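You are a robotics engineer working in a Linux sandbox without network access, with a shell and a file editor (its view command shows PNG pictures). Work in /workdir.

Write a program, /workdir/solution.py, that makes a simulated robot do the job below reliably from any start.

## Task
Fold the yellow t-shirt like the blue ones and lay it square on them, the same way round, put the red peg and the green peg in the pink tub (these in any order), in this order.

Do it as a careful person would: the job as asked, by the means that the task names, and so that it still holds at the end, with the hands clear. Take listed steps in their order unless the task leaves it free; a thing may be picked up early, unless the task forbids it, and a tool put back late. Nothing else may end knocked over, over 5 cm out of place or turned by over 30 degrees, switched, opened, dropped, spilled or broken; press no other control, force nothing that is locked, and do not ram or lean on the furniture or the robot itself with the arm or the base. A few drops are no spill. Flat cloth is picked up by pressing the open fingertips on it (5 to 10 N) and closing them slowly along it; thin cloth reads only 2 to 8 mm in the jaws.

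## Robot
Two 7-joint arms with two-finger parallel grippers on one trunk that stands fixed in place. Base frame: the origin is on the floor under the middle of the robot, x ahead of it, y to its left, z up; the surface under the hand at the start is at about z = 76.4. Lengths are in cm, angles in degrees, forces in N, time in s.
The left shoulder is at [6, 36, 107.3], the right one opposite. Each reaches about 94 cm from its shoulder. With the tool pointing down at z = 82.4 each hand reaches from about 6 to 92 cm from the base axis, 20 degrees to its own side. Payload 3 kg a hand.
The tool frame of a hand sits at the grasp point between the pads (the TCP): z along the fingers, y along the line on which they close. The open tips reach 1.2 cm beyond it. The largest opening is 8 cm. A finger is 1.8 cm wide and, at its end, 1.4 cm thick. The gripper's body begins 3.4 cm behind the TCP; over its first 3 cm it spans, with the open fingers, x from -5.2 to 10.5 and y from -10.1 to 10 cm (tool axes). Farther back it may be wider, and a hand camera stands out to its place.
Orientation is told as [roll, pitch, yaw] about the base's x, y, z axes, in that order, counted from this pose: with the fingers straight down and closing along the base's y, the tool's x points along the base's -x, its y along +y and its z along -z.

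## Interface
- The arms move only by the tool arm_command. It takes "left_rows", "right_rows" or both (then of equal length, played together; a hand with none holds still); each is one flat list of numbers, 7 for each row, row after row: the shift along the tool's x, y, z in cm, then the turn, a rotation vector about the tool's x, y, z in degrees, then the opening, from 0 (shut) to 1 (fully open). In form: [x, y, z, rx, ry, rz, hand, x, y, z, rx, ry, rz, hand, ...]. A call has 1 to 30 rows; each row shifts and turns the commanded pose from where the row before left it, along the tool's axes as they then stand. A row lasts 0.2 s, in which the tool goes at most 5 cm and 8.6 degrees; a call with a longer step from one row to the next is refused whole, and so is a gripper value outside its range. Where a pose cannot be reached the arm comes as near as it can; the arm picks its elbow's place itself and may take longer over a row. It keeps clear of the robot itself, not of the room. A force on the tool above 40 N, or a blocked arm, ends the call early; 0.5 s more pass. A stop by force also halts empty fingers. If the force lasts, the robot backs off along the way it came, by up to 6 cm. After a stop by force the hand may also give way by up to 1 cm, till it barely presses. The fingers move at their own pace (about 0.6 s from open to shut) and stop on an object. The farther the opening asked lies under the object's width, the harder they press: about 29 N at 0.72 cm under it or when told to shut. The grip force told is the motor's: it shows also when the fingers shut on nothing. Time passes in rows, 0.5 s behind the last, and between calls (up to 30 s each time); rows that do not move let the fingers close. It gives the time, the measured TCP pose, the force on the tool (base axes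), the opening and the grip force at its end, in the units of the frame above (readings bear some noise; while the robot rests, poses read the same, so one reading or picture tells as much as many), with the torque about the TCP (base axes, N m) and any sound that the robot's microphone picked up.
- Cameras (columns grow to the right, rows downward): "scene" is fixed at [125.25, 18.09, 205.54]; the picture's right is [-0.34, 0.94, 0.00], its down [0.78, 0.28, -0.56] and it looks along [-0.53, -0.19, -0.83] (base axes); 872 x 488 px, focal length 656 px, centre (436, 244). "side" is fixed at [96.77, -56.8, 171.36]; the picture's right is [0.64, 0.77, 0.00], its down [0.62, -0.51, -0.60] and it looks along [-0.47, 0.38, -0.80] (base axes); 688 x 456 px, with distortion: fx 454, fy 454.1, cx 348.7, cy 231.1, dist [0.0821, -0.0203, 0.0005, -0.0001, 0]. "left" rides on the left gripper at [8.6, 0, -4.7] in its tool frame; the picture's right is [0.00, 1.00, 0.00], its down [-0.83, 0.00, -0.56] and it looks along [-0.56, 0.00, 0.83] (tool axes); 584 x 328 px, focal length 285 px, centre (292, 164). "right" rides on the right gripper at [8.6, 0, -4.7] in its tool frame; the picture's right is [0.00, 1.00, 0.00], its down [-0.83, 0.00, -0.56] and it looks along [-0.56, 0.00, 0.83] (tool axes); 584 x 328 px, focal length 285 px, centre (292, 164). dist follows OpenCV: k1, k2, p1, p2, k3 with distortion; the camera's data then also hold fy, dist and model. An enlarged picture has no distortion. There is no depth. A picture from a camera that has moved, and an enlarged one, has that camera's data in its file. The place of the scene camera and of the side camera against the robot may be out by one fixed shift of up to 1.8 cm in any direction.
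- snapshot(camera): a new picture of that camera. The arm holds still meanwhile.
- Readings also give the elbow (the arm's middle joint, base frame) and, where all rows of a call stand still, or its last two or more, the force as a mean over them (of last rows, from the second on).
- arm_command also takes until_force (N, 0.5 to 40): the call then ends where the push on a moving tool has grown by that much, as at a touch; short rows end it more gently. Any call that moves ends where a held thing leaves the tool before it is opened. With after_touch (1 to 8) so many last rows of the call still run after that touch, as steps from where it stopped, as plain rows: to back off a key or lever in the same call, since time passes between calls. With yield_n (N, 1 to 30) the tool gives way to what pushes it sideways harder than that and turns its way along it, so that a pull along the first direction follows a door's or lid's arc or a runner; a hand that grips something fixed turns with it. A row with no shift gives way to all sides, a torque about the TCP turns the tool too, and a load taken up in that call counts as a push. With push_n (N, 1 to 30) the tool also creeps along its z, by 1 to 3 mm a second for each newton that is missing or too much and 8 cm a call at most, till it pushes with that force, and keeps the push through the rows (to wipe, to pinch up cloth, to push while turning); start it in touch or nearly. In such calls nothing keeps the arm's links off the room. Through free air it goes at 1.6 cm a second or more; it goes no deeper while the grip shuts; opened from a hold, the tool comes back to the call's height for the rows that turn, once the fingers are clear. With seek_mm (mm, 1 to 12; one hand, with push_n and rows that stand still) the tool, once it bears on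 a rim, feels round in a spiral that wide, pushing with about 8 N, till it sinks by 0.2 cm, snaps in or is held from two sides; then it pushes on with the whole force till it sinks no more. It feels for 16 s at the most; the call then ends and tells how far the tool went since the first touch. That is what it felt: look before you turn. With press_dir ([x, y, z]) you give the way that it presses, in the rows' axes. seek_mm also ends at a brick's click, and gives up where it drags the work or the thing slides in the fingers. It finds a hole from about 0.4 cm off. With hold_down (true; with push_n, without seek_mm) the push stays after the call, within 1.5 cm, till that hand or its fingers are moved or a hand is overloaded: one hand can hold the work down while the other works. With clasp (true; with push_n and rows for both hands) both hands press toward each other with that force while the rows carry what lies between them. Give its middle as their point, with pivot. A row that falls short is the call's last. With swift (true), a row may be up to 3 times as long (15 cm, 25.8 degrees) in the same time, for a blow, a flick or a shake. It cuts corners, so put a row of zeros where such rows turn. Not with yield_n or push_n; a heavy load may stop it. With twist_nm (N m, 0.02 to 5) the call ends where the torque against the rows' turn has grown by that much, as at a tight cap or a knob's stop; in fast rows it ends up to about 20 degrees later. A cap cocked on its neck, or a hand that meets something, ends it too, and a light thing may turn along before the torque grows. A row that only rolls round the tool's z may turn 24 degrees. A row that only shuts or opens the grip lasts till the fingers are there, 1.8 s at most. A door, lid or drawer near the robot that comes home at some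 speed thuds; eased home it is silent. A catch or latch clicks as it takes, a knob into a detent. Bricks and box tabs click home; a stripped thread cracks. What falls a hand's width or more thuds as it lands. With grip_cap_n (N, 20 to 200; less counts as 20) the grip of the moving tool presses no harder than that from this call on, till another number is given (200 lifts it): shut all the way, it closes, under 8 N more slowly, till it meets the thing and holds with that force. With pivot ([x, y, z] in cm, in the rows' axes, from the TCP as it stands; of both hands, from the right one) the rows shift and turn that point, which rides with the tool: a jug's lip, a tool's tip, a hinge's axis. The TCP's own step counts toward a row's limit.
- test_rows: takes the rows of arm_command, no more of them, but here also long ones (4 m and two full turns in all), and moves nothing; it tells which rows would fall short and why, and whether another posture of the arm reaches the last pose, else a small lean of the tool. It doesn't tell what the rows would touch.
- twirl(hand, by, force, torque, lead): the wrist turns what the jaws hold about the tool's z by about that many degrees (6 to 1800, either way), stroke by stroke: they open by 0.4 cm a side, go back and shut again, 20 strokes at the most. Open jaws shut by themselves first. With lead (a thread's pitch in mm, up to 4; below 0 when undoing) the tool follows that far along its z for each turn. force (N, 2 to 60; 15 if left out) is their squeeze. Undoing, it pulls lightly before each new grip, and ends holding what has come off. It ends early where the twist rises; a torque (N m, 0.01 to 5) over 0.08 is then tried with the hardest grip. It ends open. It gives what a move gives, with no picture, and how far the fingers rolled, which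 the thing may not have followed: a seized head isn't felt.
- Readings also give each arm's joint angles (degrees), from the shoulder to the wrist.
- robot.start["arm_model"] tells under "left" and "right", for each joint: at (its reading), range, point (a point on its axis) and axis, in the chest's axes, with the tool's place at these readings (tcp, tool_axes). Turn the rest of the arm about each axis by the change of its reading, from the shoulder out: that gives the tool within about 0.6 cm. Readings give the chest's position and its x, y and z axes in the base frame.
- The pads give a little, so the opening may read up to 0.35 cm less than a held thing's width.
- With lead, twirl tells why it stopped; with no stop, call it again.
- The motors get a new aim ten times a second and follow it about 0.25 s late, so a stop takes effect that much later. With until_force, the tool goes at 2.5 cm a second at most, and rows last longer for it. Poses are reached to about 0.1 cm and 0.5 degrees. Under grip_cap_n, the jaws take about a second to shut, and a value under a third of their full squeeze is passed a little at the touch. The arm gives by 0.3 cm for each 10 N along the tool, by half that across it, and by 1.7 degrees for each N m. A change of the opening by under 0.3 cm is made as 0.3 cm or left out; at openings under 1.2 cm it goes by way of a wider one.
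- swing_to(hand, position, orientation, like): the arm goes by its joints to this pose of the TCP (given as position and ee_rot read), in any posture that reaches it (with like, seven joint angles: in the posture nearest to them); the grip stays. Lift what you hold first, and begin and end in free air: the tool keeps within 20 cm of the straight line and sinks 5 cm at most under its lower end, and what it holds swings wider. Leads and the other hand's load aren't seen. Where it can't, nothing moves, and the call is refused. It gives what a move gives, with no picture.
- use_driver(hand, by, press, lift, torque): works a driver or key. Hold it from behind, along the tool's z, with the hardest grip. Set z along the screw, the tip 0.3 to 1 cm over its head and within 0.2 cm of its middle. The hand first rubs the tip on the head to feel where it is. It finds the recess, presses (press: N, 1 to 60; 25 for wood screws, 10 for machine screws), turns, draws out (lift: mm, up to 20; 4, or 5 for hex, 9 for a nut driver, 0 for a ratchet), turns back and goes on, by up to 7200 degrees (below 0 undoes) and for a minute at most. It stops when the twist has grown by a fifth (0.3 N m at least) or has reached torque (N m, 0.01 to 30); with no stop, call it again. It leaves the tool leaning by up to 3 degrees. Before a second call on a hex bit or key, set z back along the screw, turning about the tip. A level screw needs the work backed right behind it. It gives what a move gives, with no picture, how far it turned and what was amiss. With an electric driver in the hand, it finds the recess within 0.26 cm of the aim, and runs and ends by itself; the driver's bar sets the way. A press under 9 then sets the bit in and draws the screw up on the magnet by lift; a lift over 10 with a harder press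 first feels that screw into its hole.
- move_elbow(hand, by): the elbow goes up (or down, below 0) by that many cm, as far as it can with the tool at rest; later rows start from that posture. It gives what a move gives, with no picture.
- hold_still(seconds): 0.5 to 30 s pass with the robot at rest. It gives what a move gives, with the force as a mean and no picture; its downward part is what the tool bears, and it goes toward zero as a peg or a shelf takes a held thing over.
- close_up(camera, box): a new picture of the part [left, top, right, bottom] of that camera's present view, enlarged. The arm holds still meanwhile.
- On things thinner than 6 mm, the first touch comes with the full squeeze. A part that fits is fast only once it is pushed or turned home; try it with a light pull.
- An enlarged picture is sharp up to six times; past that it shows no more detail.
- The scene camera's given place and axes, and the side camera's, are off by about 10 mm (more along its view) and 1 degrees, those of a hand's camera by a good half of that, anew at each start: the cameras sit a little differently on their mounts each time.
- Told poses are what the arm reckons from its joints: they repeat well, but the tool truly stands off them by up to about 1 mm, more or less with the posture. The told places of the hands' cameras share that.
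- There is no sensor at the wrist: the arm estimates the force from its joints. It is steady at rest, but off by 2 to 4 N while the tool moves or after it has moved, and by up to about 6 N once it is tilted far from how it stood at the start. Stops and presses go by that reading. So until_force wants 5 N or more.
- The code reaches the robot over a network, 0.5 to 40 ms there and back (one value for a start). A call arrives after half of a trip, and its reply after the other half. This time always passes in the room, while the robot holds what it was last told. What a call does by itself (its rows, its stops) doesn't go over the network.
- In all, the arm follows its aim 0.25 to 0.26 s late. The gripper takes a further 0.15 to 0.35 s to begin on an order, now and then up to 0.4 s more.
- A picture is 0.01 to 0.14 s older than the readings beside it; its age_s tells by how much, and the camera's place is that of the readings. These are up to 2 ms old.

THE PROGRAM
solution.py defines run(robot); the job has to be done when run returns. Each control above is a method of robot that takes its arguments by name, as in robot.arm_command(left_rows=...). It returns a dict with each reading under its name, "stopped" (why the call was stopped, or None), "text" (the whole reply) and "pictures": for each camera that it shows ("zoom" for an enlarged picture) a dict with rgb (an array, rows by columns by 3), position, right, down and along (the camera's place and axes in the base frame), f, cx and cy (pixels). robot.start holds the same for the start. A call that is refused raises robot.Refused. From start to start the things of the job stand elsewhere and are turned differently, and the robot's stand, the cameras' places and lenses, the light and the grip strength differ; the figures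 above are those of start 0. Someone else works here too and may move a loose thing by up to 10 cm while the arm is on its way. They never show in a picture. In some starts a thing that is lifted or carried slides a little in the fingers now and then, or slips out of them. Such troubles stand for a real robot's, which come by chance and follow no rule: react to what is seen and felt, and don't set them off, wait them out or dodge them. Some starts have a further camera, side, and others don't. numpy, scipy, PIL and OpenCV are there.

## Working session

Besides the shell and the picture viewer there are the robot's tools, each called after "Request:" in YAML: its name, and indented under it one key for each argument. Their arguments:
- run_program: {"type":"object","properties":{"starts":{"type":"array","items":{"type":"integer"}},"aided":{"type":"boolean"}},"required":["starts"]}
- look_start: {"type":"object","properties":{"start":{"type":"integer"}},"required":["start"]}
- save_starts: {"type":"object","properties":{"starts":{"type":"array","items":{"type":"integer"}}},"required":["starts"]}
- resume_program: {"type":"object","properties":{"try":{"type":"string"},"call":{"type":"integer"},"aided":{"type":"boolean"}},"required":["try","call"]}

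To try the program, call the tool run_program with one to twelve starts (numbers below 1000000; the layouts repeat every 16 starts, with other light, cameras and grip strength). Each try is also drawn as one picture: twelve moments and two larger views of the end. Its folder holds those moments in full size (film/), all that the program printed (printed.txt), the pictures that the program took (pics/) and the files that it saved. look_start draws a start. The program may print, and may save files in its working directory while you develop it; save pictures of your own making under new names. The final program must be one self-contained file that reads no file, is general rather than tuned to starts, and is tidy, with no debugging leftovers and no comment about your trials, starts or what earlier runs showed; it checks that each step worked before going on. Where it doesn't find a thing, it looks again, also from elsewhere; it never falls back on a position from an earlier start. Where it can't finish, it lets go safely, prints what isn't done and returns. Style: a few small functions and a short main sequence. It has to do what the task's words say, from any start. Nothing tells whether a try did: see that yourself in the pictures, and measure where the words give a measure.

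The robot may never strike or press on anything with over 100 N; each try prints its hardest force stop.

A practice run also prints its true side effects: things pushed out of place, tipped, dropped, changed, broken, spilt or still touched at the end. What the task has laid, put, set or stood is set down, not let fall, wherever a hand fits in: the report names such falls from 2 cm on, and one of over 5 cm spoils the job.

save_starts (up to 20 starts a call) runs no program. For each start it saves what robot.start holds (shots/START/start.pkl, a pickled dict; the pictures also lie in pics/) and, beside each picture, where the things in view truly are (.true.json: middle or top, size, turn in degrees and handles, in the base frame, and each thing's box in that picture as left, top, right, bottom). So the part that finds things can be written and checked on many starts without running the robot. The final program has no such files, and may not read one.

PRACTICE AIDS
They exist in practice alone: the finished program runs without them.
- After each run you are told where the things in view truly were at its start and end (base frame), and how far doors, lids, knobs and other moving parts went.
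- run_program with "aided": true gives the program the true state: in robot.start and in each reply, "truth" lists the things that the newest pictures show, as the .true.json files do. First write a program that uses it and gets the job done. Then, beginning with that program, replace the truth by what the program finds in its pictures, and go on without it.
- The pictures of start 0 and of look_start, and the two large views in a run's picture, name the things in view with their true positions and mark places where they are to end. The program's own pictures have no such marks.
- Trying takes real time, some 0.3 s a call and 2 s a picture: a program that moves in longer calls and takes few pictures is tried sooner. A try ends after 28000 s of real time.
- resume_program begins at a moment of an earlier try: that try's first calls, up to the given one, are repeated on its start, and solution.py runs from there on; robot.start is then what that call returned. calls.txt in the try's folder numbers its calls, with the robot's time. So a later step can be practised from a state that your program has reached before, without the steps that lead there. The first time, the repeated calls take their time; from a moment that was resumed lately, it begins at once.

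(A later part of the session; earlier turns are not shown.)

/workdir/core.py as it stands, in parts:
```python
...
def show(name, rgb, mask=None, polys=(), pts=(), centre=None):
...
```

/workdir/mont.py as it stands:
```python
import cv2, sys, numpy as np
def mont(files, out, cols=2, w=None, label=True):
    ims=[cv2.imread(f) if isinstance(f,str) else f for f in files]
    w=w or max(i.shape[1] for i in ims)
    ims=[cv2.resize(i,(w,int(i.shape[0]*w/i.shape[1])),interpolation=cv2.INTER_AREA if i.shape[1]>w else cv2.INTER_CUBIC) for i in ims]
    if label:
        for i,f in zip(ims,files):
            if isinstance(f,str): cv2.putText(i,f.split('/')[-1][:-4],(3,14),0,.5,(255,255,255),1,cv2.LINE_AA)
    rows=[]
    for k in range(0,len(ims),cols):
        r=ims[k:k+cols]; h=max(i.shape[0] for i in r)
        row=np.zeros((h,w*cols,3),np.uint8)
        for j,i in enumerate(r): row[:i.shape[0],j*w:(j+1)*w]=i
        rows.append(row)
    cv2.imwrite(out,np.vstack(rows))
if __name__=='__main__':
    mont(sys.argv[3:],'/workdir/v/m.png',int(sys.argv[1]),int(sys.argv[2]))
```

View /workdir/v/m.png

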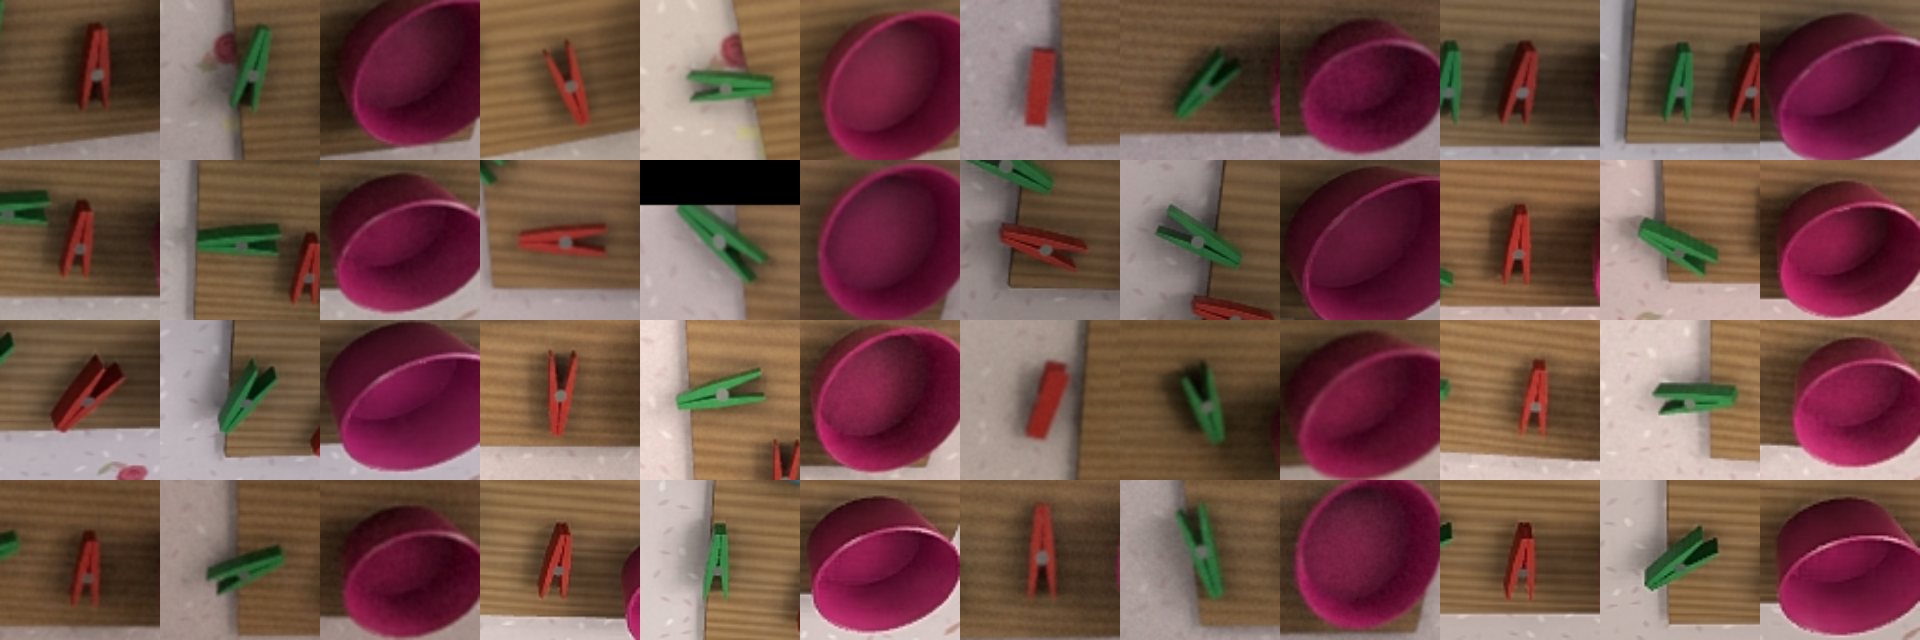

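```bash
mkdir -p /workdir/src && cd /workdir/src && cat > a_base.py <<'E'
"""Fold the yellow t-shirt onto the blue pile, then put the two pegs into the pink tub.

Lengths are in cm, angles in degrees, heights above the table. A pose is
[x, y, z, yaw, lean x, lean y]; the lean is the way the fingers point off the vertical.
A leg maps hands to poses and may also give the "grip" (cm) and the "step" (cm a row).
"""
from itertools import combinations, product

import cv2
import numpy as np
from numpy.linalg import norm
from scipy import ndimage
from scipy.optimize import least_squares
from scipy.spatial.transform import Rotation
import sys; sys.path.insert(0, "/workdir"); import dev  # dev

HANDS = ("left", "right")
SIDE = {"left": 1, "right": -1}
SHOULDER = {hand: np.array([6.0, 36.0 * SIDE[hand], 107.3]) for hand in HANDS}
CAMERA = np.array([8.6, 0, -4.7])
TABLE = 76.4
TIP = 1.2
BODY = np.array([(x, y, -3.4) for x in np.linspace(-5.2, 10.5, 12) for y in np.linspace(-10.1, 10.1, 15)
                 if x < 5.2 or abs(y) < 5] + [(8 * np.cos(a), 8 * np.sin(a), -13) for a in np.arange(0, 6.2, 0.4)])

CELL = 0.25
ORIGIN = np.array([10.0, -110.0])
GRID = ORIGIN + CELL * np.stack(np.mgrid[:380, :800], -1)
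LOOKOUTS = ((55, -20), (55, 35), (50, -65), (72, -30), (72, 30))


class Trouble(Exception):
    """A step did not work out."""


# ---------------------------------------------------------------- geometry

def unit(v):
    return np.asarray(v, float) / (norm(v) + 1e-9)


def heading(v):
    return np.degrees(np.arctan2(v[1], v[0]))


def toward(angle):
    return np.array([np.cos(np.radians(angle)), np.sin(np.radians(angle))])


def wrap(angle, period=360):
    return (angle + period / 2) % period - period / 2


def pose(xy, height, yaw, lean=(0, 0)):
    return np.array([xy[0], xy[1], TABLE + height, yaw, *lean], float)


def raised(p, height):
    return pose(p, height, p[3], p[4:])


def tilt(lean):
    return Rotation.from_rotvec([lean[1], -lean[0], 0], degrees=True).as_matrix()


def axes(p):
    return tilt(p[4:]) @ Rotation.from_euler("z", p[3], degrees=True).as_matrix() @ np.diag([-1.0, 1.0, -1.0])


def drawn_back(p, rise):
    """The pose moved back along the fingers until it is so much higher."""
    fingers = axes(p)[:, 2]
    return p + [*(fingers * rise / fingers[2]), 0, 0, 0]


def bearing(hand, xy):
    return heading(xy[:2] - SHOULDER[hand][:2])


def mid_yaw(hand, xy):
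    """The yaw at which the wrist is in the middle of its range."""
    return bearing(hand, xy) - 45 * SIDE[hand]


def easy_yaw(hand, xy, yaw):
    return mid_yaw(hand, xy) + wrap(yaw - mid_yaw(hand, xy))


def by_distance(xy):
    return sorted(HANDS, key=lambda hand: norm(xy[:2] - SHOULDER[hand][:2]))


def stretch(hand, p):
    """Distance from the shoulder to the wrist."""
    fingers = axes(p)[:, 2]
    flange = p[:3] - SHOULDER[hand] - 21 * fingers
    return norm(flange - 8.8 * unit(flange - (flange @ fingers) * fingers))


def eased(hand, p, level_jaws=False):
    """The pose leant just so far that the arm is neither stretched nor cramped."""
    out = toward(bearing(hand, p))
    if level_jaws:
        out = toward(p[3]) * np.sign(toward(p[3]) @ out)
    out = out if stretch(hand, p) > 45 else -out
    for lean in range(0, 19 if level_jaws else 61, 2):
        leant = p + [0, 0, 0, 0, *(lean * out)]
        if 21 < stretch(hand, leant) < 69:
            break
    return leant


def parked(hand):
    return pose((36, 50 * SIDE[hand]), 36, -70 * SIDE[hand])


def view_pose(hand, xy, height, turn=0, lean=29):
    """The pose that puts the hand's camera over xy; at the usual lean it looks straight down."""
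    yaw = np.clip((turn - 180) * SIDE[hand], mid_yaw(hand, xy) - 155, mid_yaw(hand, xy) + 155)
    p = pose(xy, height, yaw, -lean * toward(yaw))
    p[:3] -= axes(p) @ CAMERA
    return p


# ---------------------------------------------------------------- arms

class Arms:
    """Moves the hands through legs and takes pictures with their cameras."""

    def __init__(self, robot):
        self.robot, self.state = robot, robot.start
        self.grip = {hand: 1.0 for hand in HANDS}
        self.mount = {hand: np.zeros(6) for hand in HANDS}

    def opening(self, hand):
        return self.state[hand + "_opening"]

    def pose(self, hand):
        turn = Rotation.from_euler("xyz", self.state[hand + "_ee_rot"], degrees=True).as_matrix()
        lean = -unit(turn[:2, 2]) * np.degrees(np.arccos(min(1, turn[2, 2])))
        position = np.array(self.state[hand + "_position"])
        wrist = bearing(hand, position) + SIDE[hand] * self.state[hand + "_joint angles"][6]
        return np.array([*position, wrist + wrap(heading((tilt(lean).T @ turn)[:, 0]) - wrist), *lean])

    def rows(self, legs, coarse=False):
        """The command rows for the legs, and the poses in which they end."""
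        hands = [hand for hand in HANDS if any(hand in leg for leg in legs)]
        now, grip, rows = {h: self.pose(h) for h in hands}, dict(self.grip), {h: [] for h in hands}
        for leg in legs:
            goal = {h: leg.get(h, now[h]) for h in hands}
            step, turn = (400, 90) if coarse else (leg.get("step", 4.8), 7.8)
            count = 1 + int(max(max(norm(d[:3]) / step, norm(d[3:]) / turn) for d in (goal[h] - now[h] for h in hands)))
            for hand in hands:
                if hand in leg and "grip" in leg:
                    grip[hand] = leg["grip"] / 8
                path = np.linspace(now[hand], goal[hand], count + 1)
                for a, b in zip(path, path[1:]):
                    twist = Rotation.from_matrix(axes(a).T @ axes(b)).as_rotvec(degrees=True)
                    rows[hand].append([*(axes(a).T @ (b - a)[:3]), *twist, grip[hand]])
            now = goal
        return rows, now

    def reaches(self, legs):
        rows = {hand + "_rows": np.ravel(r).tolist() for hand, r in self.rows(legs, coarse=True)[0].items()}
        try:
            return "short" not in self.robot.test_rows(**rows)["text"]
        except self.robot.Refused:
            return False

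    def send(self, rows, **options):
        """Play the rows; tells whether they ran to their end."""
        for first in range(0, max(map(len, rows.values())), 30):
            flat = {hand + "_rows": np.ravel(r[first:first + 30]).tolist() for hand, r in rows.items()}
            self.state = self.robot.arm_command(**flat, **options)
            self.grip.update({hand: flat[hand + "_rows"][-1] for hand in rows})
            if self.state["stopped"] or "out of reach" in self.state["text"]:
                return False
        return True

    def follow(self, legs):
        rows, goal = self.rows(legs)
        self.send(rows)
        if any(norm((self.pose(hand) - goal[hand])[:3]) > 2 for hand in goal):
            raise Trouble(self.state["stopped"] or "a pose was out of reach")

    def touch(self, hand, goal):
        """Go slowly toward the goal until the hand meets something, then ease off."""
        rows = self.rows([{hand: goal, "step": 0.3}])[0]
        if not self.send(rows, until_force=5):
            self.follow([{hand: drawn_back(self.pose(hand), 0.35)}])

    def jaws(self, hands, opening):
        self.send({hand: [[0] * 6 + [opening / 8]] for hand in hands})

    def rise(self):
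        return {hand: raised(self.pose(hand), max(16, self.pose(hand)[2] - TABLE)) for hand in HANDS}

    def picture(self, hand):
        return corrected(self.robot.snapshot(camera=hand)["pictures"][hand], self.mount[hand])

    def look(self, xy, height):
        xy = np.clip(xy, (42, -75), (84, 70))
        hand, other = by_distance(xy)
        self.follow([self.rise(), {hand: view_pose(hand, xy, height), other: parked(other), "grip": 8}])
        return self.picture(hand)


# ---------------------------------------------------------------- pictures

def lifted(xy, height):
    return np.insert(np.asarray(xy, float), 2, TABLE + height, axis=-1)


def project(picture, points):
    rays = points - picture["position"]
    scale = picture["f"] / np.maximum(rays @ picture["along"], 1e-3)
    return np.stack([picture["cx"] + scale * (rays @ picture["right"]),
                     picture["cy"] + scale * (rays @ picture["down"])], -1)


def on_table(picture, pixels):
    slopes = (pixels - (picture["cx"], picture["cy"])) / picture["f"]
    rays = picture["along"] + slopes @ np.array([picture["right"], picture["down"]])
    return picture["position"] + rays * (TABLE - picture["position"][2]) / rays[:, 2:]


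def plan_view(picture, height):
    """The picture drawn on GRID at that height; black where nothing or an open finger is seen."""
    pixels = project(picture, lifted(GRID, height)).astype(np.float32) - 0.5
    rgb = np.maximum(picture["rgb"], 1)
    rgb[266:, 90:195] = rgb[266:, 390:495] = 0
    return cv2.remap(rgb, pixels[..., 0], pixels[..., 1], cv2.INTER_LINEAR)


def hsv(rgb):
    smooth = cv2.GaussianBlur(rgb, (0, 0), 0.8).astype(np.float32) / 255
    return np.moveaxis(cv2.cvtColor(smooth, cv2.COLOR_RGB2HSV), -1, 0)


def morph(mask, operation, radius):
    size = 2 * round(radius / CELL) + 1
    disc = cv2.getStructuringElement(cv2.MORPH_ELLIPSE, (size, size))
    return cv2.morphologyEx(mask.astype(np.uint8), operation, disc) > 0


def blobs(mask, least):
    """The connected parts of at least so many square cm, largest first."""
    _, labels, stats, _ = cv2.connectedComponentsWithStats(mask.astype(np.uint8))
    order = 1 + np.argsort(-stats[1:, 4])
    return [labels == label for label in order if stats[label, 4] * CELL ** 2 >= least]


def largest(mask, least):
    parts = blobs(morph(mask, cv2.MORPH_OPEN, CELL), least)
    return ndimage.binary_fill_holes(parts[0]) if parts else np.zeros_like(mask)


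def coloured(rgb, hue, spread, saturation):
    h, s, v = hsv(rgb)
    return (abs(wrap(h - hue)) < spread) & (s > saturation) & (v > 0.08)


def yellow(rgb):
    h, s, v = hsv(rgb)
    return largest((h > 31) & (h < 58) & (s * h / 60 / (1.001 - s) > 0.85) & (v > 0.1), 40)


def blue(rgb):
    return largest(coloured(rgb, 196, 16, 0.33), 120)


def pink(rgb):
    return largest(coloured(rgb, 334, 15, 0.6), 25)


def peg_shaped(mask):
    for part in blobs(morph(mask, cv2.MORPH_CLOSE, 0.5), 3):
        _, _, length, width = rectangle(part)
        if 4.5 < length < 7.8 and width < 3.4:
            return part
    return np.zeros_like(mask)


def centre(mask):
    return GRID[mask].mean(0)


def rectangle(mask):
    """Middle, heading of the long side, length and width of the tightest rectangle."""
    middle, sides, angle = cv2.minAreaRect(GRID[mask].astype(np.float32))
    return np.array(middle), wrap(angle + 90 * (sides[1] > sides[0]), 180), max(sides) + CELL, min(sides) + CELL


def depth(mask):
    """Distance from the mask's edge, positive inside."""
    inside = mask.astype(np.uint8)
    cells = cv2.distanceTransform(inside, cv2.DIST_L2, 5) - cv2.distanceTransform(1 - inside, cv2.DIST_L2, 5)
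    return CELL * (cells - 0.5 * np.sign(cells))


def sample(field, points):
    cells = (np.atleast_2d(points)[:, :2] - ORIGIN) / CELL
    return ndimage.map_coordinates(field, cells.T, order=1, mode="nearest")


def find(arms, name, detect, guess, distance=58, height=0.3):
    """Plan view and mask of a thing seen whole and from nearly above; searches if it is not at the guess."""
    for spot, camera_height in [(guess, distance), (guess, 50)] + [(spot, 58) for spot in LOOKOUTS]:
        for _ in range(3):
            rgb = plan_view(arms.look(spot, camera_height), height)
            mask = detect(rgb)
            if not mask.any():
                break
            whole = rgb[morph(mask, cv2.MORPH_DILATE, 0.75)].any(axis=1).all()
            if whole and camera_height == distance and norm(centre(mask) - spot) < distance / 3:
                return rgb, mask
            dev.show("cut", rgb, mask)  # dev
            spot, camera_height = centre(mask), distance
    raise Trouble(f"the {name} was not found")


# ---------------------------------------------------------------- camera mounts

def corrected(picture, mount):
    """The picture with its camera shifted and turned by the error of its mount."""
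    told = np.column_stack([picture["right"], picture["down"], picture["along"]])
    right, down, along = (told @ Rotation.from_rotvec(mount[3:], degrees=True).as_matrix()).T
    return {**picture, "position": picture["position"] + told @ mount[:3], "right": right, "down": down, "along": along}


def table_pattern(picture):
    rgb = plan_view(picture, 0)
    grey = np.log(rgb[..., 1].astype(np.float32) + 8)
    _, s, v = hsv(rgb)
    bare = morph((s < 0.33) & (v > 0.25), cv2.MORPH_CLOSE, 2) & rgb.any(axis=2)
    return cv2.GaussianBlur(grey, (0, 0), 1) - cv2.GaussianBlur(grey, (0, 0), 5), morph(bare, cv2.MORPH_ERODE, 3)


def ties(first, second):
    """Pixels in two pictures that show the same spots of the table."""
    (a, bare_a), (b, bare_b), spots = table_pattern(first), table_pattern(second), []
    corners = cv2.goodFeaturesToTrack(a, 70, 0.003, 12, mask=(bare_a & bare_b).astype(np.uint8))
    for c, r in [] if corners is None else corners[:, 0].astype(int):
        window = b[r - 21:r + 22, c - 21:c + 22]
        if window.shape == (43, 43):
            fit = cv2.matchTemplate(window, a[r - 9:r + 10, c - 9:c + 10], cv2.TM_CCOEFF_NORMED)
            _, score, _, best = cv2.minMaxLoc(cv2.resize(fit, None, fx=5, fy=5, interpolation=cv2.INTER_CUBIC))
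            if score > 0.7:
                spots.append((GRID[r, c], GRID[r, c] + CELL * ((np.array(best[::-1]) - 2) / 5 - 12)))
    spots = lifted(np.reshape(spots, (-1, 2, 2)), 0)
    return project(first, spots[:, 0]), project(second, spots[:, 1])


def mount_error(pictures):
    """The mount error that makes the table's pattern agree in all the pictures."""
    pairs = [(a, b, *ties(a, b)) for a, b in combinations(pictures, 2)]

    def misfit(mount):
        errors = [project(corrected(b, mount), on_table(corrected(a, mount), here)) - there for a, b, here, there in pairs]
        return np.append(0.5 * mount, np.vstack(errors))

    rough = least_squares(misfit, np.zeros(6), loss="soft_l1", f_scale=0.6).x
    dev.log("calib", rough.round(2).tolist(), len(misfit(rough)) // 2, np.median(abs(misfit(rough))))  # dev
    return least_squares(misfit, rough, loss="cauchy", f_scale=0.6).x


def calibrate(arms, spots):
    """Look at a bare spot of the table with each hand from four sides, and note the mount errors."""
    pictures = {hand: [] for hand in spots}
    for height, turn, lean in ((60, 0, 29), (32, 20, 30), (26, 70, 4), (32, 130, 30)):
        back = height * np.tan(np.radians(29 - lean))
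        arms.follow([{hand: view_pose(hand, spot - back * toward((turn - 180) * SIDE[hand]), height, turn, lean)
                      for hand, spot in spots.items()}])
        for hand in spots:
            pictures[hand].append(arms.picture(hand))
    arms.mount.update({hand: mount_error(pictures[hand]) for hand in spots})
E
cd /workdir; python3 - <<'E'
import sys; sys.path.insert(0,'/workdir/src')
import os; os.chdir('/tmp')
import glob,json
from a_base import *
from mont import mont
def load(f):
    j=json.load(open(f[:-4]+'.json')); j={k:(np.array(v) if isinstance(v,list) else v) for k,v in j.items()}
    j['rgb']=cv2.imread(f)[:,:,::-1].copy(); return j
ims=[]
for d in sorted(glob.glob('/workdir/runs/005_*')):
    p=load(d+'/pics/003_right.png'); rgb=plan_view(p,0)
    h,s,v=hsv(rgb); seen=rgb.any(axis=2); m=np.median(v[seen])
    stuff=((s>.38)|(v<.5*m))&seen&~morph(yellow(rgb)&(h>34),cv2.MORPH_DILATE,1)
    stuff=morph(morph(stuff,cv2.MORPH_CLOSE,.5),cv2.MORPH_OPEN,3)
    im=rgb.copy(); cv2.drawContours(im,cv2.findContours(stuff.astype(np.uint8),0,1)[0],-1,(0,255,0),2)
    ims.append(im[:,60:700,::-1])
mont(ims,'/workdir/v/m.png',4,480)
E
```

```text
(no output)
```

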